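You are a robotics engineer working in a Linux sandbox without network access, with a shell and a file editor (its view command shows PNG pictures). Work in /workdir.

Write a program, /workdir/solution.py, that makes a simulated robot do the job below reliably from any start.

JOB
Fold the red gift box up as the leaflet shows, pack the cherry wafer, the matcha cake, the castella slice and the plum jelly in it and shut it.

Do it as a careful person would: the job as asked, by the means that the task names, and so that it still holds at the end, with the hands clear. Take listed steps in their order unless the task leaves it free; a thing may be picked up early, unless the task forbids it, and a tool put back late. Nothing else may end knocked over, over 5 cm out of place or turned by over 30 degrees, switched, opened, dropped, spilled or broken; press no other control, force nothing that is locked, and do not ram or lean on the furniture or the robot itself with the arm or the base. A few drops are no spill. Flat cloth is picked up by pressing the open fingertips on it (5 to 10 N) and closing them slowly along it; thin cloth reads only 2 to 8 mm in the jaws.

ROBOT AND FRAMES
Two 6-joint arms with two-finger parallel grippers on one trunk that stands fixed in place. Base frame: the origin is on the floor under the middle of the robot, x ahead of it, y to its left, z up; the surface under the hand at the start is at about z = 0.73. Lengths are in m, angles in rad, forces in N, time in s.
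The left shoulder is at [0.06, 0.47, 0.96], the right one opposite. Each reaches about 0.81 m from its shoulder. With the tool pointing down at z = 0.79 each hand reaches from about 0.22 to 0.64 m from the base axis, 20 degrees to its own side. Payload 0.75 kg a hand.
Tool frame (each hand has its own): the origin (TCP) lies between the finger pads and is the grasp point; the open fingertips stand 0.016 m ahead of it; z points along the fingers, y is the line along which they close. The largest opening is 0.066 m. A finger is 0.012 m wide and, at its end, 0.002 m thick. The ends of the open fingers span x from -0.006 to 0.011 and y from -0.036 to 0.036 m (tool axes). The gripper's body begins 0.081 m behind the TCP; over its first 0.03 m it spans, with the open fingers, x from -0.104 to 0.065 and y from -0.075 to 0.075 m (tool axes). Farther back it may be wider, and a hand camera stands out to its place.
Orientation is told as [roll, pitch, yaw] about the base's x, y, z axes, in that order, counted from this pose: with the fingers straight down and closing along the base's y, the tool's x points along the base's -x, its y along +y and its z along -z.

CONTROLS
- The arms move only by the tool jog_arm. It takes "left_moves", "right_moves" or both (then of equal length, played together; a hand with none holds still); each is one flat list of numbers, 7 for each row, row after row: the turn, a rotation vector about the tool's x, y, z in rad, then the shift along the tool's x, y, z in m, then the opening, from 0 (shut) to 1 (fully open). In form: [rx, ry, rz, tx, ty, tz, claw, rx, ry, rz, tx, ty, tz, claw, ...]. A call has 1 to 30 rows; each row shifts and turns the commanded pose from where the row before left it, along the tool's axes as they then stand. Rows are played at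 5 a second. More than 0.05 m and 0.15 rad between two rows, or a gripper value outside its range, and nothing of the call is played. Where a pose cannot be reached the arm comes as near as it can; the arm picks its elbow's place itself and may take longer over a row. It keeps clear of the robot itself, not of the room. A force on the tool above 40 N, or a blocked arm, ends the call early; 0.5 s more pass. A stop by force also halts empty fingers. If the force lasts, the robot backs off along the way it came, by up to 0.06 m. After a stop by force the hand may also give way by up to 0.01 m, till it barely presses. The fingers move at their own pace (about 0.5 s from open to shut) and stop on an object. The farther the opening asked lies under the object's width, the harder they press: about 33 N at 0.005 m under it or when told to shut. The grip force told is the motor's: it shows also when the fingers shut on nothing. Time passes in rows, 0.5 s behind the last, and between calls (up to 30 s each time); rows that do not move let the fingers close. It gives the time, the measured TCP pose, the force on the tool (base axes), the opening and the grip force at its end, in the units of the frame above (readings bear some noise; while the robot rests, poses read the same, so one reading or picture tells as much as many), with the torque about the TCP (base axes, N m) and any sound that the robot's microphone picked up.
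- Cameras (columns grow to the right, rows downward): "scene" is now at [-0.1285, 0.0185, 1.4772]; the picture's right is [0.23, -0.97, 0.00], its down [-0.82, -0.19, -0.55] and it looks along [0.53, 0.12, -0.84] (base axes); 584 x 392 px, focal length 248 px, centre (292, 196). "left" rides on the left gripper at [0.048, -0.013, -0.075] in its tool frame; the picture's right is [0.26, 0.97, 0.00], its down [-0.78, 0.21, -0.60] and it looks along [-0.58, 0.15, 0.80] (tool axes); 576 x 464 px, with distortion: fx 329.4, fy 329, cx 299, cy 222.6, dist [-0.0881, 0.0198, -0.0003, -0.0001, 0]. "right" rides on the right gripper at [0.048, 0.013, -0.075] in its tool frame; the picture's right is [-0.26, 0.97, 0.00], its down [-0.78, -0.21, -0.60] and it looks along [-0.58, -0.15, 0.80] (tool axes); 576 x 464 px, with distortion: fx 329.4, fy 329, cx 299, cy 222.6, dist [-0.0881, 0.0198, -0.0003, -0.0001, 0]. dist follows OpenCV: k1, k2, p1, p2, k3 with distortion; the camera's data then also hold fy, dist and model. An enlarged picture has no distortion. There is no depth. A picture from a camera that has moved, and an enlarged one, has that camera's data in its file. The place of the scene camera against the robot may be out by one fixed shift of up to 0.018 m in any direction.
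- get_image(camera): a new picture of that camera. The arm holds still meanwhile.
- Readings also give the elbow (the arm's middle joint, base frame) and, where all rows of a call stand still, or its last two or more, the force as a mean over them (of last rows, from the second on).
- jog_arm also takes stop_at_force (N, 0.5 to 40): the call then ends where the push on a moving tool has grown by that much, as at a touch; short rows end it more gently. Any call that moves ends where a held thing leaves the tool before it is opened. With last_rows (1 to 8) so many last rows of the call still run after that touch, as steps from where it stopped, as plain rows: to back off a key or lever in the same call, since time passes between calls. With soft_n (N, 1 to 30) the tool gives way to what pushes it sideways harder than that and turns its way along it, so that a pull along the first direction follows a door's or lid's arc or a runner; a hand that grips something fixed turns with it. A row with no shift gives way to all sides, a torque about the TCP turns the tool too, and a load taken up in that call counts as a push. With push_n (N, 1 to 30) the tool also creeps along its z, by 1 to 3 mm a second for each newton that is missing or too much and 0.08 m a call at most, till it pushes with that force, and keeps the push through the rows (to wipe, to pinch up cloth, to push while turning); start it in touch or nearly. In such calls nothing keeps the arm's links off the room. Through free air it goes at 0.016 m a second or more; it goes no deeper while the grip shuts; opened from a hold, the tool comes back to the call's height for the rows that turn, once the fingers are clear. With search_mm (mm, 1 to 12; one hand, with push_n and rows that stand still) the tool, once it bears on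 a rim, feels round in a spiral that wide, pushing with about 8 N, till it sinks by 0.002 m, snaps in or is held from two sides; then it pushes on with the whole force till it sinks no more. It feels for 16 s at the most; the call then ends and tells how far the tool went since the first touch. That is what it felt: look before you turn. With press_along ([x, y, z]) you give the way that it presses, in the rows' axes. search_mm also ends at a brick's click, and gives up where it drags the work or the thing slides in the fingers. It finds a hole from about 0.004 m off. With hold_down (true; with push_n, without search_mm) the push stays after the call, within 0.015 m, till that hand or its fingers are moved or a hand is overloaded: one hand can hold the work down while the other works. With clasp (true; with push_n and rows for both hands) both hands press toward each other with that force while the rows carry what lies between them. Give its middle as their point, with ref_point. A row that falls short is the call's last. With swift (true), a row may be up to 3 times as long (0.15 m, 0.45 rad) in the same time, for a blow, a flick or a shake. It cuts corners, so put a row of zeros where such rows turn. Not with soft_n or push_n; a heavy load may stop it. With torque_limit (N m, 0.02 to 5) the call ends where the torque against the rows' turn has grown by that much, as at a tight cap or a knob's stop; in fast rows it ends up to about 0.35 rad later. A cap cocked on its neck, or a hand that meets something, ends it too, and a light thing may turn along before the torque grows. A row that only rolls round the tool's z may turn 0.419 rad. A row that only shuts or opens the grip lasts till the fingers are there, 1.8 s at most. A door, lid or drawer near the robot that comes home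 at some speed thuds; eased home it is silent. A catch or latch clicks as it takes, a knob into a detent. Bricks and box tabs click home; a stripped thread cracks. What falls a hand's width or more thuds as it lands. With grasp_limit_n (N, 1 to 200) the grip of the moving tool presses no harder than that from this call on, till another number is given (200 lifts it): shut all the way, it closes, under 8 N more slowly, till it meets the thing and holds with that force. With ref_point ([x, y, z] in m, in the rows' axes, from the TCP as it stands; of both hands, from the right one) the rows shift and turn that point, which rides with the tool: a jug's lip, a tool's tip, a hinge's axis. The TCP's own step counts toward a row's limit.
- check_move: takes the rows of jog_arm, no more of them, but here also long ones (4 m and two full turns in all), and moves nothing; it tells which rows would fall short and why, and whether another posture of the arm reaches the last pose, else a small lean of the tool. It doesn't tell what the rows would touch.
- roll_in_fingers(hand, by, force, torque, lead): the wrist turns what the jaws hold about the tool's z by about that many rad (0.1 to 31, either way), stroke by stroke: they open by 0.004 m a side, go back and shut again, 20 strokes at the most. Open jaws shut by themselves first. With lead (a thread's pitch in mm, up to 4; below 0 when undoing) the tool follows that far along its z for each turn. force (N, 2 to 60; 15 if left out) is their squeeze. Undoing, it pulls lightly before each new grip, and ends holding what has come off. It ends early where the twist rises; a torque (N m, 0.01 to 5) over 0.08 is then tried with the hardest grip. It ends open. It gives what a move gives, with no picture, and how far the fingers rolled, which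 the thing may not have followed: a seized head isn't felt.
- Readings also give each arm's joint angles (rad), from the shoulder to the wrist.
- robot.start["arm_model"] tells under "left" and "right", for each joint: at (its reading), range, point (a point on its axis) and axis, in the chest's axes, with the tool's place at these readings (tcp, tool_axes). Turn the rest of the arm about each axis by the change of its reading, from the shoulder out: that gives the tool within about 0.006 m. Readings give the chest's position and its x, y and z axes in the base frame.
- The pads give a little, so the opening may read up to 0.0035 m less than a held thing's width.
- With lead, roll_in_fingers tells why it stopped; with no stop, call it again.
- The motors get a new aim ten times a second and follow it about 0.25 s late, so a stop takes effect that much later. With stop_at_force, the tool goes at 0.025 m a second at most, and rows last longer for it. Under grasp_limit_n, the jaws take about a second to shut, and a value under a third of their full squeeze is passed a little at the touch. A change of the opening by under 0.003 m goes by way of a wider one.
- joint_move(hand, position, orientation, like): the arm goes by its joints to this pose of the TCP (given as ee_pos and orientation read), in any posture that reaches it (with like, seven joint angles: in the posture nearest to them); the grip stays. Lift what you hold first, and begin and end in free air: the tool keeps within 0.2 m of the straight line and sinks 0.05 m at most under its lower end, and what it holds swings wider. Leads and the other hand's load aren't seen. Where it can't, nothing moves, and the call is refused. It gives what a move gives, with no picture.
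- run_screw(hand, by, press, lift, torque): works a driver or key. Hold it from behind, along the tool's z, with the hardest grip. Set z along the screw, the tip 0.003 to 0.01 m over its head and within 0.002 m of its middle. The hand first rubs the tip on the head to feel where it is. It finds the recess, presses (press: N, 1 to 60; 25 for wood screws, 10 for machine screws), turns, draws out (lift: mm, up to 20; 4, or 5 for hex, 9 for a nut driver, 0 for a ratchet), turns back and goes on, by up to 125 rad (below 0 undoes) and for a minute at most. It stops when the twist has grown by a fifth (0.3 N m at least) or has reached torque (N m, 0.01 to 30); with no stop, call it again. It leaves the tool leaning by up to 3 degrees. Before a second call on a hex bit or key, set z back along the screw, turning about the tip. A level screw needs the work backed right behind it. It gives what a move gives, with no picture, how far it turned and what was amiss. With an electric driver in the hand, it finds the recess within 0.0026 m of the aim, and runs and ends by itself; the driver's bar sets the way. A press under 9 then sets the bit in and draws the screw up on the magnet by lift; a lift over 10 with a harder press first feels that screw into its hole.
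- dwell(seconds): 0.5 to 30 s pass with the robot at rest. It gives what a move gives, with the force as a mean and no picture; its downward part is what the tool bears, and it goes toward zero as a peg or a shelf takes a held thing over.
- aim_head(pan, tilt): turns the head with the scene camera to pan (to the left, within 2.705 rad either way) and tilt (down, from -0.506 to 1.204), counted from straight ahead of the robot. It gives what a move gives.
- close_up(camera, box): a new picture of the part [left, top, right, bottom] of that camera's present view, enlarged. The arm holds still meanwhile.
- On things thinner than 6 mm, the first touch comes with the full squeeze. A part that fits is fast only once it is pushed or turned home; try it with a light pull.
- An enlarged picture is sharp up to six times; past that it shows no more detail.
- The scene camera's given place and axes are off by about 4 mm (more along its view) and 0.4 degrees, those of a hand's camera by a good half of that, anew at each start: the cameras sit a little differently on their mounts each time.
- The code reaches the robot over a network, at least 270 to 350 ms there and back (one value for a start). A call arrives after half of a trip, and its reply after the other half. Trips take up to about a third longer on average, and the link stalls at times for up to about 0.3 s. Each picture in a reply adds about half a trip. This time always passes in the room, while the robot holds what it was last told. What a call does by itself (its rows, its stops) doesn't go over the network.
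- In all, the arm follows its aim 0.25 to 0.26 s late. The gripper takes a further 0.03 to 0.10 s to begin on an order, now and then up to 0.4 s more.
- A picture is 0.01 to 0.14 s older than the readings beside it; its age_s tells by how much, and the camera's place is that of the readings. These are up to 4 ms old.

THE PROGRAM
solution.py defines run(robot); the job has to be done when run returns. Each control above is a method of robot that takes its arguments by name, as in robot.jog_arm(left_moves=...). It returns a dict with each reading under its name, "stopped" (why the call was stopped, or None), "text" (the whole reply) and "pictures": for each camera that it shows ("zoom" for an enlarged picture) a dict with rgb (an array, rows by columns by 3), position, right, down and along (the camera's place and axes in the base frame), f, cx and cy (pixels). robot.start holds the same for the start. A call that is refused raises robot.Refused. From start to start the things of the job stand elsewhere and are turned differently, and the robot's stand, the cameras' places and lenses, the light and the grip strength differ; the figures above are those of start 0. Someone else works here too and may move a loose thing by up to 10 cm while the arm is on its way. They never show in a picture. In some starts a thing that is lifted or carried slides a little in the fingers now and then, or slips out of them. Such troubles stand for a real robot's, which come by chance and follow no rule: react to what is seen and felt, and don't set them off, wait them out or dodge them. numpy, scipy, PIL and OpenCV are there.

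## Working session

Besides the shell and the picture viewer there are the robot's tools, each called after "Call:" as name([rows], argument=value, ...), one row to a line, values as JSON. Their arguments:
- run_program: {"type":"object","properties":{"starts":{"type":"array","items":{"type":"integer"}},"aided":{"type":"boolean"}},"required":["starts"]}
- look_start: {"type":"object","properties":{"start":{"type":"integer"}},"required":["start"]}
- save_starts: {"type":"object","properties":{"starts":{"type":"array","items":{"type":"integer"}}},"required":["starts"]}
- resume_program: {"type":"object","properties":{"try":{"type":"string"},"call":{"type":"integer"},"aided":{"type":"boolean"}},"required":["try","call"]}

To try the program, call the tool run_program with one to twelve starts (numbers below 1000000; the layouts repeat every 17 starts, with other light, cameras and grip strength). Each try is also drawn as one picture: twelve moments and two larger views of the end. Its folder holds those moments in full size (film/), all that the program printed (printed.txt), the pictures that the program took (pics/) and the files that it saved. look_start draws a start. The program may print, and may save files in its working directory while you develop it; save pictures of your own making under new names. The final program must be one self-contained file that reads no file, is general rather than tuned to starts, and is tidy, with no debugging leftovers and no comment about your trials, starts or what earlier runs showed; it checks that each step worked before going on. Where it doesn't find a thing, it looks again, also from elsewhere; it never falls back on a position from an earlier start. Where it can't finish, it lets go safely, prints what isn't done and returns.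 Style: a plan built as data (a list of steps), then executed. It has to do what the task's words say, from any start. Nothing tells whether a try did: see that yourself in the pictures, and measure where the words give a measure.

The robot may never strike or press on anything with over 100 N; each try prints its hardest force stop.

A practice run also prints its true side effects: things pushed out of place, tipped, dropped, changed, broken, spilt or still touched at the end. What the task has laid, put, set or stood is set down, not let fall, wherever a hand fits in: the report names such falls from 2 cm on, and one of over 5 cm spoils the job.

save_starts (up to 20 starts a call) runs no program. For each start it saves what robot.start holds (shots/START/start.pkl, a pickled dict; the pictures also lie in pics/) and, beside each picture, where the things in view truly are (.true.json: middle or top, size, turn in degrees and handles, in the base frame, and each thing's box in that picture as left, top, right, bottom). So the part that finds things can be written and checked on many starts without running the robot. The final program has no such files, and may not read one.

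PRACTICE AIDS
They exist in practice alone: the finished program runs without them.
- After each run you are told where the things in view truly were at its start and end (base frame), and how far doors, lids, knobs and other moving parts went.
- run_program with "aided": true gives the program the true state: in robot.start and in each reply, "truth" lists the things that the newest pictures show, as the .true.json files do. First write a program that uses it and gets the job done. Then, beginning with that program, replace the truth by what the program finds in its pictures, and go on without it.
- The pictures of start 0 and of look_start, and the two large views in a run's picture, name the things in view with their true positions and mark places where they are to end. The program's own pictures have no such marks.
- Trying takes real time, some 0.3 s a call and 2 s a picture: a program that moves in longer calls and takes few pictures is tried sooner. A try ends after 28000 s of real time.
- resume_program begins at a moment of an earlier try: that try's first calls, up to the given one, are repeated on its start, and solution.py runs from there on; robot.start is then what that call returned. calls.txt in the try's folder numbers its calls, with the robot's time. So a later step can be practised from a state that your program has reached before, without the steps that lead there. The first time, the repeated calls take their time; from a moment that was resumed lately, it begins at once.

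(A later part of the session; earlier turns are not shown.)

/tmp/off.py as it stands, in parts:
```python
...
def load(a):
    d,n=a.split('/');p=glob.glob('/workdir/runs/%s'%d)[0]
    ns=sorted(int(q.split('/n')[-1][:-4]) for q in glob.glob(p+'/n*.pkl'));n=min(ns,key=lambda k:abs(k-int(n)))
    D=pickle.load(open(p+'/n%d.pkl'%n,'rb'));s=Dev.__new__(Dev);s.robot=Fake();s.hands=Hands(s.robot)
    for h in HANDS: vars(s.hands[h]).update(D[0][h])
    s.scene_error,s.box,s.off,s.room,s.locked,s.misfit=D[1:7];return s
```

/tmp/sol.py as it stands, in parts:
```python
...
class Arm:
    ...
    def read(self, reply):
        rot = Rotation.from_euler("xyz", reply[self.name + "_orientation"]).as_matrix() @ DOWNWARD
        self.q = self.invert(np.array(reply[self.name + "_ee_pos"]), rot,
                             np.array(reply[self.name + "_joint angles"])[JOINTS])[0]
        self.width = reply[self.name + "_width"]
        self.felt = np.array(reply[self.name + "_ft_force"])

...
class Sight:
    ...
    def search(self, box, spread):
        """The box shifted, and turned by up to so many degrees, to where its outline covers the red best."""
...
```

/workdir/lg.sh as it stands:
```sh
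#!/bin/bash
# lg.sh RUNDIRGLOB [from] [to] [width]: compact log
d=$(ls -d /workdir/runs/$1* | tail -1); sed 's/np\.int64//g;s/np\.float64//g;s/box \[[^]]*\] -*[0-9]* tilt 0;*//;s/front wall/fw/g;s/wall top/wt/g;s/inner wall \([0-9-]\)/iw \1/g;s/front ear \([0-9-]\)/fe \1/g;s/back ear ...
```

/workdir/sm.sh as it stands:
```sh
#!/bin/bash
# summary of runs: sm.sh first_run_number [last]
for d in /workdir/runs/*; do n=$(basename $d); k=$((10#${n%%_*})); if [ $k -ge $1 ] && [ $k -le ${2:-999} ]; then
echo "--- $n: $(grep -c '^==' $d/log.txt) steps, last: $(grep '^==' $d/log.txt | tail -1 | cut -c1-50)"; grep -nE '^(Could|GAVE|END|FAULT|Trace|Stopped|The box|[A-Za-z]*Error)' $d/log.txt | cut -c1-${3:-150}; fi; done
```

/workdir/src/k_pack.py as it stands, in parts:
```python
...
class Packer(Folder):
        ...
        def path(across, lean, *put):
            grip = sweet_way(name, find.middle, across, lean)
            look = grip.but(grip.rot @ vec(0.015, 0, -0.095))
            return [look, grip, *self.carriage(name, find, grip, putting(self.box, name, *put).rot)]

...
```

```bash
cd /workdir; ls runs/083_start63 | grep -v pkl | head -20; ls runs/083_start63/film; sed -n 602,616p runs/083_start63/calls.txt | cut -c1-260; cat src/b_arm.py | sed -n 150,368p
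```

```text
calls.txt
film
film.png
log.txt
pics
printed.txt
solution.py
00_0s.png
01_100s.png
02_233s.png
03_535s.png
04_742s.png
05_959s.png
06_1209s.png
07_1364s.png
08_1443s.png
09_1565s.png
10_1631s.png
11_1727s.png
602 1593.0 s jog_arm
603 1594.8 s joint_move
604 1596.8 s jog_arm
605 1597.2 s close_up
606 1599.5 s jog_arm
607 1603.5 s jog_arm
608 1607.3 s jog_arm
609 1608.6 s jog_arm
610 1610.1 s jog_arm
611 1611.9 s jog_arm
612 1615.9 s jog_arm
613 1616.9 s joint_move
614 1618.7 s jog_arm
615 1620.5 s joint_move
616 1624.8 s jog_arm
                self.track(in_rows({self.name: path[0]}, {self.name: path})[self.name], start)
                return start
            except Trouble:
                continue
        return starts[0]

    def elbow(self, q):
        _, _, jac, at = self.straight
        return self.shoulder + turns(jac[3:, 0], q[..., 0]) @ turns(jac[3:, 1], q[..., 1]) @ (at[2] - at[1])

    def weight_torque(self, q):
        tcp, rot, jac, at = self.chain(q)
        masses = vec(0, 0.8, 0.35, 0.4, 0.12, 0.45)
        centres = np.array([at[0], (at[1] + at[2]) / 2, 0.4 * at[2] + 0.6 * at[3], (at[3] + at[4]) / 2,
                            (at[4] + at[5]) / 2, tcp - rot @ vec(0.005, 0, 0.1)])
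        return np.array([jac[3:, j] @ np.cross(masses[j:] @ (centres[j:] - at[j]), -9.81 * UP)
                         for j in range(6)])

    def read(self, reply):
        rot = Rotation.from_euler("xyz", reply[self.name + "_orientation"]).as_matrix() @ DOWNWARD
        self.q = self.invert(np.array(reply[self.name + "_ee_pos"]), rot,
                             np.array(reply[self.name + "_joint angles"])[JOINTS])[0]
        self.width = reply[self.name + "_width"]
        self.felt = np.array(reply[self.name + "_ft_force"])

    def read_camera(self, place, rot):
        """Joint angles from the camera pose told with a picture, which is newer than the last reading."""
        if self.mount is None:
            tcp, tool = self.chain(self.q)[:2]
            self.mount = (tool.T @ (place - tcp), tool.T @ rot)
        tool = rot @ self.mount[1].T
        self.q = self.invert(place - tool @ self.mount[0], tool, self.q)[0]

    def settle(self, tcp, rot, gap):
        """Take this commanded pose as the one that the next rows start from."""
        self.command, self.aim, self.sense = (tcp, rot), self.q, np.zeros(6)
        self.way, self.adrift, self.doubtful = Way(*self.tip(), gap), False, False

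    def true_tool(self, q, error=None):
        error = self.error if error is None else error
        tcp, rot = self.chain(q + error[:6])[:2]
        tilt = turn((*error[15:], 0))
        return self.shoulder + tilt @ (tcp - self.shoulder) + error[6:9], tilt @ rot

    def tip(self, at=TIP):
        """Where a point of the tool truly is, and the tool's true axes."""
        tcp, rot = self.true_tool(self.q)
        return tcp + rot @ at, rot

    def borne(self):
        """The force that the tool bears, judged by how far it lags behind its waypoint."""
        _, rot, jac, _ = self.chain(self.q)
        lever = jac[:3] + np.cross(jac[3:].T, rot @ self.way.at).T
        return self.way.force + np.linalg.solve(lever / STIFFNESS @ lever.T, self.way.p - self.tip(self.way.at)[0])

    def joints_for(self, way, near, rounds=25):
        """Joint angles near `near` for a waypoint, and by how much the fingertips miss it.

        With the wrist nearly straight or the arm stretched, the tool's axes give way before its tip does."""
        weight = vec(1, 1, 1, 0.02, 0.02, 0.02)
        damping = vec(0.002, 0.002, 0.002, 0.004, 0.001, 0.001)
        low, high = self.limits[:, 0] + 0.04, self.limits[:, 1] - 0.04
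        low[2] = 0.55
        q, tilt = np.array(near, float), turn((*self.error[15:], 0))
        aim, aim_rot = self.shoulder + tilt.T @ (way.p - self.error[6:9] - self.shoulder), tilt.T @ way.rot
        for _ in range(rounds + 2):
            tcp, rot, jac, _ = self.chain(q + self.error[:6])
            miss = np.r_[aim - tcp - rot @ way.at, turn_of(aim_rot @ rot.T)]
            jac[:3] += np.cross(jac[3:].T, rot @ way.at).T
            jac = jac * weight[:, None]
            for _ in range(2):
                step = np.linalg.solve(jac.T @ jac + np.diag(damping ** 2), jac.T @ (weight * miss))
                jac = jac * ~((q <= low) & (step < 0) | (q >= high) & (step > 0))
            q = np.clip(q + step * min(1.0, 0.3 / (np.abs(step).max() + 1e-9)), low, high)
            if np.abs(step).max() < 2e-4:
                break
        return q, np.linalg.norm(miss[:3]), np.linalg.norm(miss[3:])

    def track(self, ways, q):
        """Joint angles along closely spaced waypoints, from q on."""
        steps = []
        for way in ways:
            q, miss, askew = self.joints_for(way, q, 3)
            if miss > 4 * MM or askew > 0.3:
                raise Trouble("the %s hand cannot reach %s" % (self.name, np.round(way.p, 3)))
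            steps.append((way, q))
        return steps

    def sweep(self, path):
        """Waypoints and joint angles that take the fingertips straight to a path's start, the wrist turning evenly."""
        goal = path[0]
        end, miss, _ = self.joints_for(goal, self.posture(path))
        if miss > 4 * MM:
            raise Trouble("the %s hand cannot reach %s" % (self.name, np.round(goal.p, 3)))
        here, change = self.way.but(p=self.way.p + self.way.rot @ (goal.at - self.way.at), at=goal.at), end - self.aim
        count = int(max(np.linalg.norm(goal.p - here.p) / 0.038, np.linalg.norm(change[3:]) / 0.115,
                        np.linalg.norm(turn_of(goal.rot @ here.rot.T)) / 0.1)) + 2
        steps = []
        for s in np.linspace(0, 1, count + 1)[1:]:
            way, q = here.towards(goal, s), self.aim + s * change
            for _ in range(6):
                tcp, rot = self.true_tool(q)
                jac = self.chain(q)[2][:3, :3]
                q[:3] += np.linalg.solve(jac.T @ jac + 1e-3 * np.eye(3), jac.T @ (way.p - tcp - rot @ way.at))
                q[2] = max(q[2], 0.55)
            steps.append((way.but(rot=rot), q))
        return steps + [(goal, end)]

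    def lead(self, q, sense):
        """By how much the joints' aims must lead them against gravity, and against friction in the sense they go."""
        weight = self.weight_torque(q)
        return sense * (FRICTION + LOAD_FRICTION * np.abs(weight)) - SAG * weight

    def stopped(self, q):
        """A stop makes the arm's pose its command: the pose at q, or if that is unknown, one that it sank from."""
        if q is None:
            q = self.q + self.lead(self.q, np.sign(self.weight_torque(self.q))) * 0.6
        self.command, self.doubtful = self.chain(q)[:2], True

    def row(self, way, q):
        """The jog row that brings the arm to these joint angles while it bears the waypoint's force."""
        self.sense = np.clip(self.sense + (q - self.aim) / 1e-3, -1, 1)
        self.aim, self.way = q, way
        _, rot, jac, _ = self.chain(q)
        push = jac.T @ np.r_[way.force, np.cross(rot @ way.at, way.force)]
        tcp, rot = self.chain(np.clip(q + self.lead(q, self.sense) + push / STIFFNESS, *self.limits.T))[:2]
        last_tcp, last_rot = self.command
        spin, shift = turn_of(last_rot.T @ rot), last_rot.T @ (tcp - last_tcp)
        spin *= min(1.0, 0.148 / (np.linalg.norm(spin) + 1e-9))
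        shift *= min(1.0, 0.049 / (np.linalg.norm(shift) + 1e-9))
        self.command = (last_tcp + last_rot @ shift, last_rot @ turn(spin))
        return [float(a) for a in (*spin, *shift, np.clip(way.gap / JAW, 0, 1))]


class Hands:
    """Both arms, moved along waypoints."""

    def __init__(self, robot):
        self.robot = robot
        self.arms = {name: Arm(robot.start, name) for name in HANDS}
        self.heard = ""

    def __getitem__(self, name):
        return self.arms[name]

    def listen(self, reply):
        self.heard += " ".join(line for line in reply["text"].splitlines() if line.startswith("heard"))
        return reply

    def take(self, reply):
        for arm in self.arms.values():
            arm.read(reply)
        self.reply = reply  # DEV
        return self.listen(reply)

    def move(self, paths, **options):
        """Follow a list of waypoints with each hand named; equally long lists run in step."""
        paths = {name: [path] if isinstance(path, Way) else list(path) for name, path in paths.items()}
        fine = in_rows({name: self[name].way for name in paths}, paths)
        return self.play({name: self[name].track(ways, self[name].aim) for name, ways in fine.items()}, **options)

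    def play(self, steps, carrying=False, **options):
        """Send equally long lists of waypoints and joint angles to the robot.

        Card that slides off the fingers ends a call too; unless something is being carried, the move goes on."""
        done, count = 0, len(next(iter(steps.values())))
        while done < count:
            idle = {name: arm.q for name, arm in self.arms.items() if name not in steps}
            rows = {name + "_moves": [a for step in steps[name][done:done + 30] for a in self[name].row(*step)]
                    for name in steps}
            reply, options = self.take(self.robot.jog_arm(**rows, **options)), {}
            fault = reply["stopped"] or next((key for key in reply if "out of reach" in key), None)
            if not fault:
                done += 30
                continue
            print('FAULT', reply[fault] if fault in reply else fault)  # DEV
            for name in HANDS if reply["stopped"] else steps:
                self[name].stopped(idle.get(name))
            row = re.search(r"row (\d+)", fault)
            if carrying or not row or "left the tool" not in fault:
                for name in steps:
                    arm = self[name]
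                    arm.way = Way(*arm.tip(), 0.0 if carrying else arm.width)
                    arm.aim, arm.adrift = arm.q, not reply["stopped"]
                raise Trouble("a move ended early (%s)" % fault)
            done = min(done + int(row.group(1)), count) - 1
            steps = {name: steps[name][done:] + steps[name][-1:] if name in steps
                     else [(arm.way, arm.aim)] * (count - done + 1) for name, arm in self.arms.items()}
            done, count = 0, count - done + 1

    def swing(self, name, path):
        """Go through free air to the start of a path, in the posture that suits the path.

        Rows don't lead the wrist surely through its straight pose, so that stretch goes by the joints."""
        arm = self[name]
        steps = arm.sweep(path)
        straight = np.flatnonzero([abs(q[4]) < 0.3 for _, q in steps])
        if len(straight) and (steps[-1][1][4] * arm.aim[4] < 0 or abs(steps[-1][1][3] - arm.aim[3]) > 0.7):
            beyond = min(straight[-1] + 1, len(steps) - 1)
            self.play({name: steps[:straight[0]]})
            print('  crossing', name, np.round(arm.q, 2), np.round(steps[beyond][1], 2))  # DEV
            self.jump(name, *steps[beyond])
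            print('  crossed', np.round(arm.q, 2))  # DEV
            steps = steps[beyond:]
        self.play({name: steps})
        if np.abs(arm.q - arm.aim).max() > 1.0:
            arm.adrift = True
            raise Trouble("the %s arm took another posture" % name)

    def jump(self, name, way, q=None):
        """Go by the joints to a waypoint in free air; the robot's command is known afterwards."""
        arm = self[name]
        if q is None:
            q = arm.joints_for(way, arm.posture([way]))[0]
        tcp, rot = arm.chain(q)[:2]
        self.take(self.robot.joint_move(
            hand=name, position=tcp.tolist(), like=np.insert(q, 2, 0.0).tolist(),
            orientation=Rotation.from_matrix(rot @ DOWNWARD).as_euler("xyz").tolist()))
        arm.settle(tcp, rot, arm.way.gap)
```

```bash
cd /workdir; cat > /tmp/ears.py <<'E'
import glob,re,sys,pickle
sys.path.insert(0,'/workdir')
from exp import *
for d in sorted(glob.glob('/workdir/runs/0[78]*')):
    k=int(d.split('/')[-1][:3])
    if k<78: continue
    try: L=open(d+'/log.txt').read().splitlines()
    except: continue
    r=[l for l in L if l.startswith('== raise the back')]
    if not r: continue
    n=int(re.search(r'#(\d+)',r[0]).group(1))
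    vs=sorted(int(f.split('/v')[-1][:-4]) for f in glob.glob(d+'/v*.pkl'))
    v0=max(v for v in vs if v<=n)
    b=pickle.load(open(d+'/v%d.pkl'%v0,'rb'))[3]
    after=None
    for v in vs:
        if v>n:
            x=pickle.load(open(d+'/v%d.pkl'%v,'rb'))
            if 'back wall' in x[4]: after=x[3];break
    print(d.split('/')[-1],'ears',[round(b.angles[k]) for k in ('near back ear','far back ear','near side','far side')],'->',after and [round(after.angles[k]) for k in ('back wall','lid','near back ear','far back ear')])
E
python3 /tmp/ears.py
```

```text
078_start0 ears [86, 85, 90, 90] -> [38, 7, 87, 86]
079_start18 ears [82, 80, 90, 91] -> [11, 43, 86, 86]
079_start19 ears [86, 86, 91, 90] -> [40, 4, 86, 87]
079_start20 ears [86, 86, 90, 90] -> [39, 5, 86, 86]
079_start21 ears [85, 86, 92, 91] -> [38, 3, 87, 87]
079_start22 ears [86, 85, 89, 89] -> [39, 0, 86, 86]
079_start25 ears [85, 83, 89, 89] -> [55, 3, 86, 87]
079_start26 ears [80, 85, 90, 89] -> [14, 40, 86, 86]
079_start30 ears [85, 86, 90, 90] -> [52, 6, 87, 87]
079_start31 ears [86, 86, 91, 89] -> [40, 4, 87, 86]
080_start23 ears [92, 88, 90, 90] -> [40, 4, 92, 90]
080_start27 ears [92, 90, 89, 89] -> [40, 4, 92, 90]
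080_start32 ears [89, 90, 89, 90] -> [40, 4, 90, 90]
080_start35 ears [92, 82, 89, 89] -> [27, 25, 92, 87]
080_start39 ears [92, 92, 90, 91] -> [39, 0, 92, 92]
080_start41 ears [92, 90, 90, 89] -> [54, 1, 92, 90]
080_start43 ears [86, 89, 89, 89] -> [53, 4, 90, 90]
080_start46 ears [92, 88, 90, 90] -> [40, 5, 92, 90]
081_start47 ears [92, 89, 90, 90] -> [51, 6, 92, 90]
081_start48 ears [92, 91, 90, 90] -> [39, 3, 92, 91]
081_start50 ears [92, 92, 90, 90] -> [39, 0, 92, 92]
081_start51 ears [82, 89, 90, 90] -> [11, 42, 93, 92]
081_start52 ears [92, 91, 90, 89] -> [40, 2, 92, 91]
081_start53 ears [92, 83, 90, 90] -> [27, 26, 92, 88]
081_start56 ears [92, 92, 90, 90] -> [40, 4, 92, 92]
081_start58 ears [92, 75, 89, 91] -> [15, 43, 93, 91]
081_start59 ears [92, 84, 89, 90] -> [56, 2, 92, 90]
082_start54 ears [93, 91, 74, 91] -> [1, -1, 93, 91]
083_start63 ears [93, 90, 90, 90] -> [42, 0, 93, 90]
083_start64 ears [93, 86, 90, 90] -> [36, 0, 93, 89]
083_start65 ears [92, 88, 91, 90] -> [37, 0, 92, 89]
083_start66 ears [92, 90, 90, 91] -> [37, 0, 92, 90]
083_start67 ears [92, 92, 89, 90] -> [37, 0, 92, 92]
083_start68 ears [91, 91, 89, 90] -> [37, 0, 91, 91]
083_start73 ears [92, 86, 90, 90] -> [36, 0, 92, 89]
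083_start75 ears [92, 88, 91, 90] -> [41, 0, 92, 89]
083_start76 ears [89, 77, 89, 90] -> [25, 25, 89, 87]
083_start77 ears [92, 77, 90, 90] -> [16, 28, 92, 88]
083_start79 ears [92, 84, 90, 90] -> [42, 0, 92, 89]
```

```bash
cd /workdir; cat > /tmp/ears2.py <<'E'
import glob,re,sys,pickle
sys.path.insert(0,'/workdir')
from exp import *
for d in sorted(glob.glob('/workdir/runs/08[0-3]*')):
    try: L=open(d+'/log.txt').read().splitlines()
    except: continue
    steps=[(int(re.search(r'#(\d+)',l).group(1)),re.sub(r' \d+ #.*','',l[3:])) for l in L if l.startswith('== ')]
    vs=sorted(int(f.split('/v')[-1][:-4]) for f in glob.glob(d+'/v*.pkl'))
    last=None;o=[]
    for v in vs:
        x=pickle.load(open(d+'/v%d.pkl'%v,'rb'));b=x[3]
        st=[s for n,s in steps if n<v]
        if not st or 'raise the back' in st[-1] or 'shut' in st[-1]: continue
        e=(round(b.angles['near back ear']),round(b.angles['far back ear']))
        if e[1]>60 and (last is None or max(abs(e[0]-last[0]),abs(e[1]-last[1]))>=2):
            o.append('%s#%d %s'%(st[-1].replace('the ','')[:18],v,e));last=e
    print(d.split('/')[-1],' | '.join(o))
E
python3 /tmp/ears2.py
```

```text
080_start23 fold far back ear #277 (92, 92) | stand front wall u#296 (92, 88)
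080_start27 fold far back ear #254 (92, 91)
080_start32 fold far back ear #294 (93, 90) | pack cherry wafer#518 (90, 90)
080_start33 fold far back ear #285 (93, 91) | stand front wall u#304 (93, 86)
080_start34 fold far back ear #261 (92, 92)
080_start35 fold far back ear #277 (92, 92) | stand front wall u#296 (92, 82)
080_start37 fold far back ear #249 (92, 92)
080_start39 fold far back ear #273 (92, 92)
080_start41 fold far back ear #265 (92, 91)
080_start43 fold far back ear #261 (92, 92) | stand front wall u#280 (92, 89) | roll inner wall ov#316 (85, 89)
080_start45 fold far back ear #288 (92, 91)
080_start46 fold far back ear #255 (92, 92) | stand front wall u#274 (92, 88)
081_start47 fold far back ear #298 (93, 93) | stand front wall u#317 (92, 89)
081_start48 fold far back ear #263 (92, 92)
081_start50 fold far back ear #266 (92, 92)
081_start51 fold far back ear #264 (92, 92) | pack cherry wafer#481 (82, 91) | pack castella slic#531 (82, 89)
081_start52 fold far back ear #261 (92, 92) | roll inner wall ov#312 (82, 92) | crease far wing#438 (92, 91)
081_start53 fold far back ear #298 (93, 92) | stand front wall u#317 (92, 83)
081_start54 fold far back ear #262 (92, 92) | pack cherry wafer#514 (85, 92)
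081_start55 fold far back ear #354 (92, 92)
081_start56 fold far back ear #242 (92, 92)
081_start58 fold far back ear #280 (92, 91) | pack plum jelly#569 (92, 75)
081_start59 fold far back ear #293 (92, 92) | pack plum jelly#602 (92, 84)
081_start62 fold far back ear #274 (93, 92) | stand front wall u#293 (93, 85)
082_start54 pack castella slic#579 (93, 91)
083_start63 fold far back ear #295 (93, 92) | pack castella slic#544 (93, 90)
083_start64 fold far back ear #273 (92, 92) | stand front wall u#292 (92, 86)
083_start65 fold far back ear #275 (92, 92) | stand front wall u#294 (92, 88)
083_start66 fold far back ear #282 (92, 91)
083_start67 fold far back ear #264 (92, 92)
083_start68 fold far back ear #252 (93, 92) | pack cherry wafer#520 (91, 91)
083_start72 fold far back ear #386 (92, 91) | roll inner wall ov#437 (80, 91) | crease far wing#679 (91, 90)
083_start73 fold far back ear #264 (92, 92) | stand front wall u#283 (92, 86)
083_start75 fold far back ear #309 (92, 92) | stand front wall u#328 (89, 92) | roll inner wall ov#365 (92, 92) | pack plum jelly#594 (92, 88)
083_start76 fold far back ear #267 (93, 91) | stand front wall u#286 (90, 91) | pack plum jelly#553 (89, 77)
083_start77 fold far back ear #253 (92, 92) | stand front wall u#272 (92, 87) | roll inner wall ov#304 (84, 87) | crease far wing#412 (92, 87) | pack plum jelly#515 (92, 77)
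083_start79 fold far back ear #276 (92, 93) | stand front wall u#295 (92, 84)
```

```bash
cd /workdir; ./sm.sh 83 83 120 | grep -v "shut the lid: a move" | grep -v "^[0-9]*:FAULT stopped in row [0-9]* (\(left\|right\) hand): the \(force\|arm\)" 
```

```text
--- 083_start63: 26 steps, last: == shut the lid 1625 #622  box [0.391, 0.07, 0.731
18:Could not yet loosen the near side: the pictures don't show it done.
264:END cpu 218 1726 #655  box [0.389, 0.062, 0.731] -15 tilt 0; plum j [0.412, 0.021, 0.742] -105 tilt 0; Lback ear 89.
--- 083_start64: 34 steps, last: == shut the lid 2127 #863  box [0.339, 0.044, 0.73
14:Could not yet loosen the near side: the pictures don't show it done.
197:FAULT stopped in row 11 (left hand): the held thing left the tool; the commanded pose is now the measured one
200:Could not yet pack the castella slice: a move ended early (stopped in row 11 (left hand): the held thing left the to
212:Could not yet pack the castella slice: the jaws could not take the castella slice.
224:Could not yet pack the castella slice: the jaws could not take the castella slice.
241:Could not yet pack the castella slice: the jaws could not take the castella slice.
258:Could not yet pack the castella slice: the jaws could not take the castella slice.
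365:END cpu 238 2179 #887  box [0.343, 0.046, 0.731] -165 tilt 0; plum j [0.382, 0.014, 0.742] -76 tilt 0; wall top 85.2
--- 083_start65: 34 steps, last: == shut the lid 2073 #754  box [0.35, -0.047, 0.73
11:Could not yet loosen the near side: the pictures don't show it done.
17:Could not yet loosen the near side: the pictures don't show it done.
119:Could not yet stand the near wing up: the left hand did not get under the near wing.
307:GAVE UP shut the lid a move ended early (stopped in row 5 (left hand): the force on the tool passed its limit at 46 
--- 083_start66: 34 steps, last: == shut the lid 2191 #824  box [0.349, -0.038, 0.7
14:Could not yet loosen the near side: the pictures don't show it done.
96:Could not yet stand the front wall up: the pictures don't show it done.
123:Could not yet stand the near wing up: the left hand did not get under the near wing.
334:GAVE UP shut the lid a move ended early (stopped in row 6 (left hand): the force on the tool passed its limit at 80 
--- 083_start67: 26 steps, last: == shut the lid 1576 #625  box [0.399, -0.015, 0.7
11:Could not yet loosen the near side: the pictures don't show it done.
95:FAULT stopped in row 28 (right hand): the held thing left the tool; the commanded pose is now the measured one
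183:FAULT stopped in row 9 (right hand): the held thing left the tool; the commanded pose is now the measured one
186:Could not yet pack the matcha cake: a move ended early (stopped in row 9 (right hand): the held thing left the tool;
260:END cpu 183 1673 #658  box [0.369, -0.059, 0.731] -16 tilt 0; plum j [0.392, -0.103, 0.742] -104 tilt 0; inner wall 
--- 083_start68: 30 steps, last: == shut the lid 1878 #701  box [0.419, -0.065, 0.7
14:Could not yet loosen the near side: the pictures don't show it done.
107:Could not yet stand the near wing up: the left hand did not get under the near wing.
113:Could not yet stand the near wing up: the left hand did not get under the near wing.
289:END cpu 274 1960 #727  box [0.42, -0.067, 0.731] -18 tilt 0; plum j [0.447, -0.1, 0.742] 70 tilt 0   
--- 083_start72: 36 steps, last: == pack the matcha cake 2442 #933  box [0.321, 0.3
12:Could not yet loosen the near side: the pictures don't show it done.
21:Could not yet loosen the near side: the pictures don't show it done.
30:Could not yet loosen the near side: the pictures don't show it done.
37:Could not yet loosen the near side: the pictures don't show it done.
44:Could not yet loosen the near side: the pictures don't show it done.
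54:Could not yet loosen the near side: the pictures don't show it done.
61:Could not yet loosen the near side: the pictures don't show it done.
151:Could not yet roll the inner wall over: the inner wall has caught on the ears.
160:Could not yet roll the inner wall over: a move ended early (stopped in row 4 (right hand): the force on the tool pas
172:Could not yet press the tabs home: the box has been moved.
293:Could not yet pack the matcha cake: the pictures don't show it done.
309:Could not yet pack the matcha cake: the pictures don't show it done.
319:FAULT stopped in row 8 (left hand): the held thing left the tool; the commanded pose is now the measured one
322:Could not yet pack the matcha cake: a move ended early (stopped in row 8 (left hand): the held thing left the tool; 
338:Could not yet pack the matcha cake: the pictures don't show it done.
357:Could not yet pack the matcha cake: the pictures don't show it done.
371:Could not yet pack the matcha cake: the jaws could not take the matcha cake.
385:Could not yet pack the matcha cake: the jaws could not take the matcha cake.
400:Could not yet pack the matcha cake: the jaws could not take the matcha cake.
401:GAVE UP pack the matcha cake the jaws could not take the matcha cake
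--- 083_start73: 32 steps, last: == shut the lid 1939 #711  box [0.439, -0.002, 0.7
11:Could not yet loosen the near side: the pictures don't show it done.
94:FAULT stopped in row 28 (right hand): the held thing left the tool; the commanded pose is now the measured one
298:GAVE UP shut the lid a move ended early (stopped in row 6 (left hand): the force on the tool passed its limit at 40 
--- 083_start75: 33 steps, last: == shut the lid 1987 #759  box [0.339, -0.11, 0.73
11:Could not yet loosen the near side: the pictures don't show it done.
60:Could not yet crease the far side: the pictures don't show it done.
118:FAULT stopped in row 28 (left hand): the held thing left the tool; the commanded pose is now the measured one
119:FAULT stopped in row 2 (left hand): the held thing left the tool; the commanded pose is now the measured one
120:FAULT stopped in row 2 (left hand): the held thing left the tool; the commanded pose is now the measured one
322:GAVE UP shut the lid a move ended early (stopped in row 6 (right hand): the force on the tool passed its limit at 61
--- 083_start76: 25 steps, last: == shut the lid 1599 #620  box [0.441, 0.007, 0.73
226:Could not yet raise the back wall: the pictures don't show it done.
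252:END cpu 180 1676 #653  box [0.37, 0.124, 0.731] -153 tilt 0; plum j [0.42, 0.103, 0.742] 115 tilt 0; wall top 87.3; 
--- 083_start77: 33 steps, last: == shut the lid 2002 #774  box [0.437, -0.007, 0.7
11:Could not yet loosen the near side: the pictures don't show it done.
210:Could not yet raise the back wall: the pictures don't show it done.
235:Could not yet shut the lid: the pictures don't show it done.
253:Could not yet shut the lid: the pictures don't show it done.
272:Could not yet shut the lid: the pictures don't show it done.
291:Could not yet shut the lid: the pictures don't show it done.
296:Could not yet shut the lid: the box has been moved.
312:Could not yet shut the lid: the pictures don't show it done.
334:Could not yet shut the lid: the pictures don't show it done.
355:Could not yet shut the lid: the pictures don't show it done.
356:GAVE UP shut the lid the pictures don't show it done
--- 083_start79: 32 steps, last: == shut the lid 1969 #747  box [0.362, 0.064, 0.73
11:Could not yet loosen the near side: the pictures don't show it done.
101:FAULT stopped in row 5 (left hand): the held thing left the tool; the commanded pose is now the measured one
314:GAVE UP shut the lid a move ended early (stopped in row 6 (right hand): the force on the tool passed its limit at 41
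```

```bash
cd /workdir; ./lg.sh 083_start77 212 275 330 | sed 's/plum j \[[^]]*\] -*[0-9]* tilt [0-9]*;//' | cut -c1-200; echo; ./lg.sh 083_start76 232 252 330 | sed 's/plum j \[[^]]*\] -*[0-9]* tilt [0-9]*;//' | cut -c1-200
```

```text
 place 0.8 -> 0.2 [ 0.46 0.04 -30.002]
 slide ('near side', -40, 1, -30, 'right') 0.0
LOC [459. 43. -30.] mis 0.003 err [-0.3 0.2 -0.3] 
 staged 0.1 [('l', 'far side', -30, -1, -30), ('r', 0, 1, 30)]
flap 1494 #563 l lag [-3.7 -0. -1.9] w1.7 r lag [-0.2 -0.6 -0.4] w1.7  lid 28.9; Rwing 95.5; back wall 14.4 
held 1504 #565 l lag [-3.4 1.1 -0.7] w1.7 r lag [ 1.1 4.6 -0.8] w1.7 box [0.459, -0.045, 0.734] -150 tilt 2;  lid flap 42.7; lid 31.4; Lbe 88.9; Rwing 95.5; back wall 70 
LOC [457. 45. -29.] mis 0.004 err [-0.1 0.2 0.4] *bw 29+5 *lid 24-5
== shut the lid 1524 #573  Rwing 95.5; lid flap 42.4; lid 23.5; back wall 29.4; Lwing 96.5 
 place 1.8 -> 0.6 [ 0.42 0.04 -10.001]
 slide ('near side', -40, 1, -15, 'right') 0.0
LOC [419. 43. -10.] mis 0.004 err [ 0.3 1.3 -0.1] lid 24-3
 staged 0.5 [('r', 1, 0), ('l', 1, -20)]
astride 1568 #587 r lag [ 0.2 -2.2 10.5] w62.3  lid 51.8; back wall 90.5; Lbe 90.1; Lwing 96.5; Rwing 95.5 
flap 1574 #588 r lag [ 0.5 -3. 10.3] w63.0 l lag [-2.2 0.1 -1.7] w0.0  lid flap 51.9; lid 68; back wall 90.5; Lbe 90.1; Lwing 96.5 
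tuck 1575 #589 r lag [ 0.6 -2.3 10.2] w62.7 l lag [-2.2 -1.1 -4. ] w0.0  lid flap 65.7; lid 70.7; back wall 89.7; Lbe 90.1; Lwing 96.5 
tuck 1576 #590 r lag [ 0.6 -2.1 10.1] w62.5 l lag [-2. -0.8 -2.6] w0.0  lid flap 78.2; lid 71; back wall 89.4; Lbe 90.1; Lwing 96.5 
tuck 1577 #591 r lag [ 0.7 -1.9 10. ] w63.1 l lag [-1.8 1.1 0.2] w0.0  lid flap 95.8; lid 70.5; back wall 88.9; Lbe 90.1; Lwing 96.5 
tuck 1578 #592 r lag [ 0.6 -1.6 9.8] w63.1 l lag [-1.8 2.3 3.1] w0.0  lid flap 110.1; lid 69.9; back wall 88.6; Lbe 90.1; Lwing 96.5 
tuck 1580 #593 r lag [2.5 1.2 9.9] w62.6 l lag [-1.5 5.8 3.9] w0.0  lid flap 111.3; lid 77.3; back wall 85.8; Rbe 89.3; Lwing 96.5 
tuck 1581 #594 r lag [ 2.9 -1.2 10.3] w62.6 l lag [-1.4 6.3 3.8] w0.0  lid flap 95.4; lid 68.1; back wall 89; Rbe 89.5; Lwing 96.5 
off 1584 #596 r lag [ 3.5 -3.2 6.6] w63.5 l lag [-2.6 -1.1 -3.3] w0.0  lid flap 46; lid 78.2; back wall 85.7; Rbe 89.3; Lwing 96.2 
down 1592 #601 r lag [ 3.7 2.8 -0.4] w63.6  back wall 87.3; lid 92.7; Rbe 89.4; Lwing 95.6; Rwing 95.3 
LOC [420. 45. -10.] mis 0.014 err [-0.9 1.5 -0.2] *bw 51+2 *lid 56-4 flap -6+109
Could not yet shut the lid: the pictures don't show it done.
== shut the lid 1600 #606  Rwing 95.2; lid flap -5.9; lid 56.2; Rbe 88.2; back wall 51.4; Lwing 95.6 
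 staged 0.4 [('r', 1, 0), ('l', -1, 20)]
 crossing left [ 0.8 -0.21 2.51 -1. 0.32 0.19] [ 0.63 0.19 2.25 -1.58 -0.36 0.07]
 crossed [ 0.64 0.19 2.26 -1.59 -0.35 0.07]
astride 1624 #613 r lag [ 6.3 -1.8 13.4] w62.1  lid 61.6; back wall 81.9; Rbe 89; Rwing 95.2; Lwing 95.6 
flap 1629 #614 r lag [ 6. -1.8 13.2] w62.6 l lag [-0.9 1.2 -0.8] w0.0  lid 61; back wall 81.2; lid flap -6.1; Rbe 88.9; Rwing 95.2 
tuck 1630 #615 r lag [ 4.8 -1.5 12.4] w62.6 l lag [ 0.2 2.1 -0.2] w0.0  lid 62.9; back wall 82.4; lid flap -6.1; Rbe 89.5 
tuck 1631 #616 r lag [ 4.6 -1.6 12.2] w62.7 l lag [-0.9 2.5 -0.7] w0.0  lid 63; back wall 82.4; lid flap -6.1; Rbe 89 
tuck 1632 #617 r lag [ 4.4 -1.6 12.2] w62.5 l lag [-0.8 4.5 0.8] w0.0  lid 63; back wall 82.4; lid flap -6.1; Rbe 89 
tuck 1633 #618 r lag [ 4.4 -1.7 12.2] w62.5 l lag [-4.8 6.5 -0.1] w0.0  lid 63; back wall 82.4; lid flap -6.1; Rbe 89 
tuck 1634 #619 r lag [ 4.4 -1. 9.7] w62.3 l lag [-5.1 9.7 5. ] w0.0  lid 67.8; back wall 83.8; lid flap -6; Rbe 89.1 
tuck 1636 #620 r lag [ 4.5 -2.3 9.8] w62.4 l lag [-6.2 10.5 7.3] w0.0  lid 72.6; back wall 84.8; lid flap -6; Rbe 89.2 
off 1638 #622 r lag [ 4. -2.9 9.7] w62.4 l lag [0.1 0.7 0.5] w0.0  lid flap -6.4; lid 76; back wall 85.4; Rbe 89.2 
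 crossing left [ 0.62 0.18 2.28 -1.48 -0.36 -0.08] [ 0.77 -0.22 2.5 -0.88 0.31 0.04]
 crossed [ 0.76 -0.21 2.5 -0.9 0.31 0.06]
down 1652 #629 r lag [ 2.8 -2.5 7.1] w62.0  lid 86.5; back wall 86.8; Rbe 89.3; Lwing 95.3 
LOC [428. 40. -10.] mis 0.015 err [-0.4 0.7 0.2] *bw 51+0 *lid 56-1 flap -6+107
Could not yet shut the lid: the pictures don't show it done.
== shut the lid 1659 #634  lid flap -5.9; lid 55.7; Lwing 95.3 
 place 0.7 -> 0.1 [0.42 0.06 0. ]
 slide ('near side', -40, 1, 15, 'left') 0.0
LOC [422. 59. -1.] mis 0.026 err [-0.3 0.6 -0.3] flap -6+109
LOC [421. 59. -1.] mis 0.006 err [-1.4 0.6 -0.4] *bw 51-1 *lid 56+0 *flap -6+0 *ns 89+1 *nbe 88-0 *nw 94+3 *fs 92-1 *fbe 90+0 *fw 95-93
 staged 0.0 [('r', 1, -20), ('l', 1, 0)]
astride 1713 #650 r lag [ 4.3 -6.4 15.7] w61.8  lid 73.1; back wall 84.9; Lwing 95.3; Rwing 93.8 
flap 1718 #651 r lag [ 3.3 -6. 14.5] w62.7 l lag [-2.6 1.8 0.7] w0.1  lid flap 3.1; lid 82.9; back wall 86.4; Lwing 95.3; Rwing 93.8 
tuck 1719 #652 r lag [ 4.3 -3.8 13.6] w61.8 l lag [-3. 2.4 -0.1] w0.1  lid flap 3.1; back wall 86.5; lid 83.1; Lwing 95.3; Rwing 93.8 
tuck 1720 #653 r lag [ 4.3 -3.9 13.4] w61.8 l lag [-3. 3.1 0.7] w0.1  lid flap 3.1; back wall 86.5; lid 82.7; Lwing 95.3; Rwing 93.8 
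tuck 1721 #654 r lag [ 4.3 -4. 13.4] w61.8 l lag [-5.6 5.5 0.7] w0.1  lid flap 3.1; back wall 86.5; lid 82.5; Lwing 95.3; Rwing 93.8 
tuck 1722 #655 r lag [ 4.3 -4.1 13.4] w61.8 l lag [-11.7 11.6 2.4] w0.1  lid flap 3.1; back wall 86.6; lid 81.3; Rwing 93.8; Lwing 95.3 
tuck 1724 #656 r lag [ 4.2 -3.8 12.5] w61.9 l lag [-12.8 12.6 4. ] w0.1  lid flap 3.1; back wall 86.9; lid 87; Rwing 93.8; Lwing 95.3 
tuck 1725 #657 r lag [ 4.2 -4.7 12.3] w62.0 l lag [-11.2 14.3 7.9] w0.1  lid flap 2.1; back wall 87.3; lid 91.4; Rwing 93.8; Lwing 95.3 
off 1728 #659 r lag [ 3.7 -3.7 10.5] w61.9 l lag [-1.1 -0.6 0.6] w0.1  back wall 87.2; lid 90.2; Lwing 95.3; Rwing 93.8 
down 1737 #664 r lag [ 2.9 -0.6 7. ] w62.1 box [0.43, -0.055, 0.733] -178 tilt 1;  lid 88.8; back wall 87; Lwing 95.2; Rwing 93.8; Lside 91.3 
LOC [426. 56. -2.] mis 0.026 err [-2.3 0.7 -0.4] *bw 51-2 *lid 56+2 flap 5+99 nw 94+7 fw 95-90
LOC [428. 56. -2.] mis 0.005 err [ 0.1 1.2 -0.3] *bw 51-1 *lid 56+1 *flap 5+0 *ns 89-1 *nbe 88+0 *nw 94+1 *fs 91+0 *fbe 90+0 fw 95-91
Could not yet shut the lid: the pictures don't show it done.
== shut the lid 1744 #671  Lwing 95.1 
 staged 0.6 [('r', 1, -20), ('l', -1, 0)]
 crossing left [ 0.84 -0.1 2.4 -1.02 0.35 0.04] [ 0.7 0.37 2.02 -1.77 -0.35 -0.06]

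flap 1572 #610 l lag [-0. 0.4 4.3] w2.0 r lag [-2.3 0.4 -2.5] w1.8  wt 87.3; Lwing 96.8 
held 1582 #612 l lag [0.2 0.2 4.6] w2.2 r lag [ 3.6 17.6 2.5] w1.9 box [0.439, 0.007, 0.737] -146 tilt 3;  lid flap 49.9; wt 87.3; lid 30.5; Lwing 98.7; back wall 66.1 
LOC [440. -4. -35.] mis 0.003 err [ 0.8 0.9 -0.1] *bw 30-1 *lid 21-0
== shut the lid 1599 #620  lid flap 45; wt 87.3; Rside 89.1 
 place 7.9 -> 2.6 [ 0.36 -0.12 -25.002]
 slide ('near side', 0, 1, -30, 'right') 0.0
LOC [ 360. -121. -26.] mis 0.004 err [-0.5 -0.2 -0.5] bw 19-4
 place 2.3 -> 2.3 [ 0.36 -0.12 -25.002]
 staged 2.3 [('r', 1, 20), ('l', 1, -20)]
astride 1644 #634 r lag [-1.4 -1.3 1.3] w63.3  wt 87.3; back wall 90.5; lid 60.1; lid flap 51.3; Lbe 90.1; Rside 89 
flap 1650 #635 r lag [-2.2 -1.9 -2.1] w62.9 l lag [-1.6 -1.6 1.2] w0.2  lid flap 52.5; back wall 90.5; wt 87.3; lid 67; Lbe 90.1; Rside 89 
tuck 1651 #636 r lag [-3.8 -0.3 -3.5] w62.9 l lag [-0.9 -3.5 0.3] w0.2  lid flap 60.9; back wall 90.1; wt 87.3; lid 69.3; Lbe 90.1; Rside 89 
tuck 1652 #637 r lag [-3.5 -0.4 -3.4] w62.7 l lag [-0.8 -2.5 0.6] w0.2  lid flap 75.1; wt 87.3; back wall 89.6; lid 69.7; Lbe 90.1; Rside 89 
tuck 1653 #638 r lag [-2.9 -0.1 -3.5] w62.6 l lag [-0.4 -1.6 0.6] w0.2  lid flap 89; wt 87.3; back wall 88.1; lid 71.3; Lbe 90.1; Rside 89 
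tuck 1654 #639 r lag [-2.2 1.1 -3.4] w62.6 l lag [ 0.7 -1. 1.6] w0.2  lid flap 100.2; wt 87.3; back wall 86.8; lid 72.4; Lbe 90.1; Rside 89 
tuck 1655 #640 r lag [-0.2 4.4 -2.3] w62.8 l lag [1.8 2.1 4.1] w0.2  lid flap 98.7; wt 87.3; back wall 85.8; lid 78.4; Lbe 89.3; Rside 89 
tuck 1656 #641 r lag [ 0.2 5. -2.3] w62.8 l lag [1.9 1.8 4.3] w0.2  wt 87.3; lid flap 98.1; back wall 86.5; lid 83.6; Lbe 89.4; Rside 89 
off 1659 #643 r lag [ 1.3 5. -1.1] w62.9 l lag [-1.8 -1.8 1.6] w0.2  wt 87.3; lid flap 91; back wall 86.8; lid 85.8; Lbe 89.4; Rside 89.1 
down 1669 #648 r lag [ 0.1 6. -1.3] w63.3  back wall 87.6; lid 94.9; Lbe 89.4; Rside 89.7; Lwing 95.9; lid flap 84.8; wt 87.3 
LOC [ 370. -123. -26.] mis 0.000 err [ 1.1 -0.5 -0. ] *bw 88-1 *lid 95+2 flap 85+7
END cpu 180 1676 #653  wt 87.3; lid flap 84.7; Lside 90.1; lid 94.9; Lwing 95.9; Rside 89.7 
```

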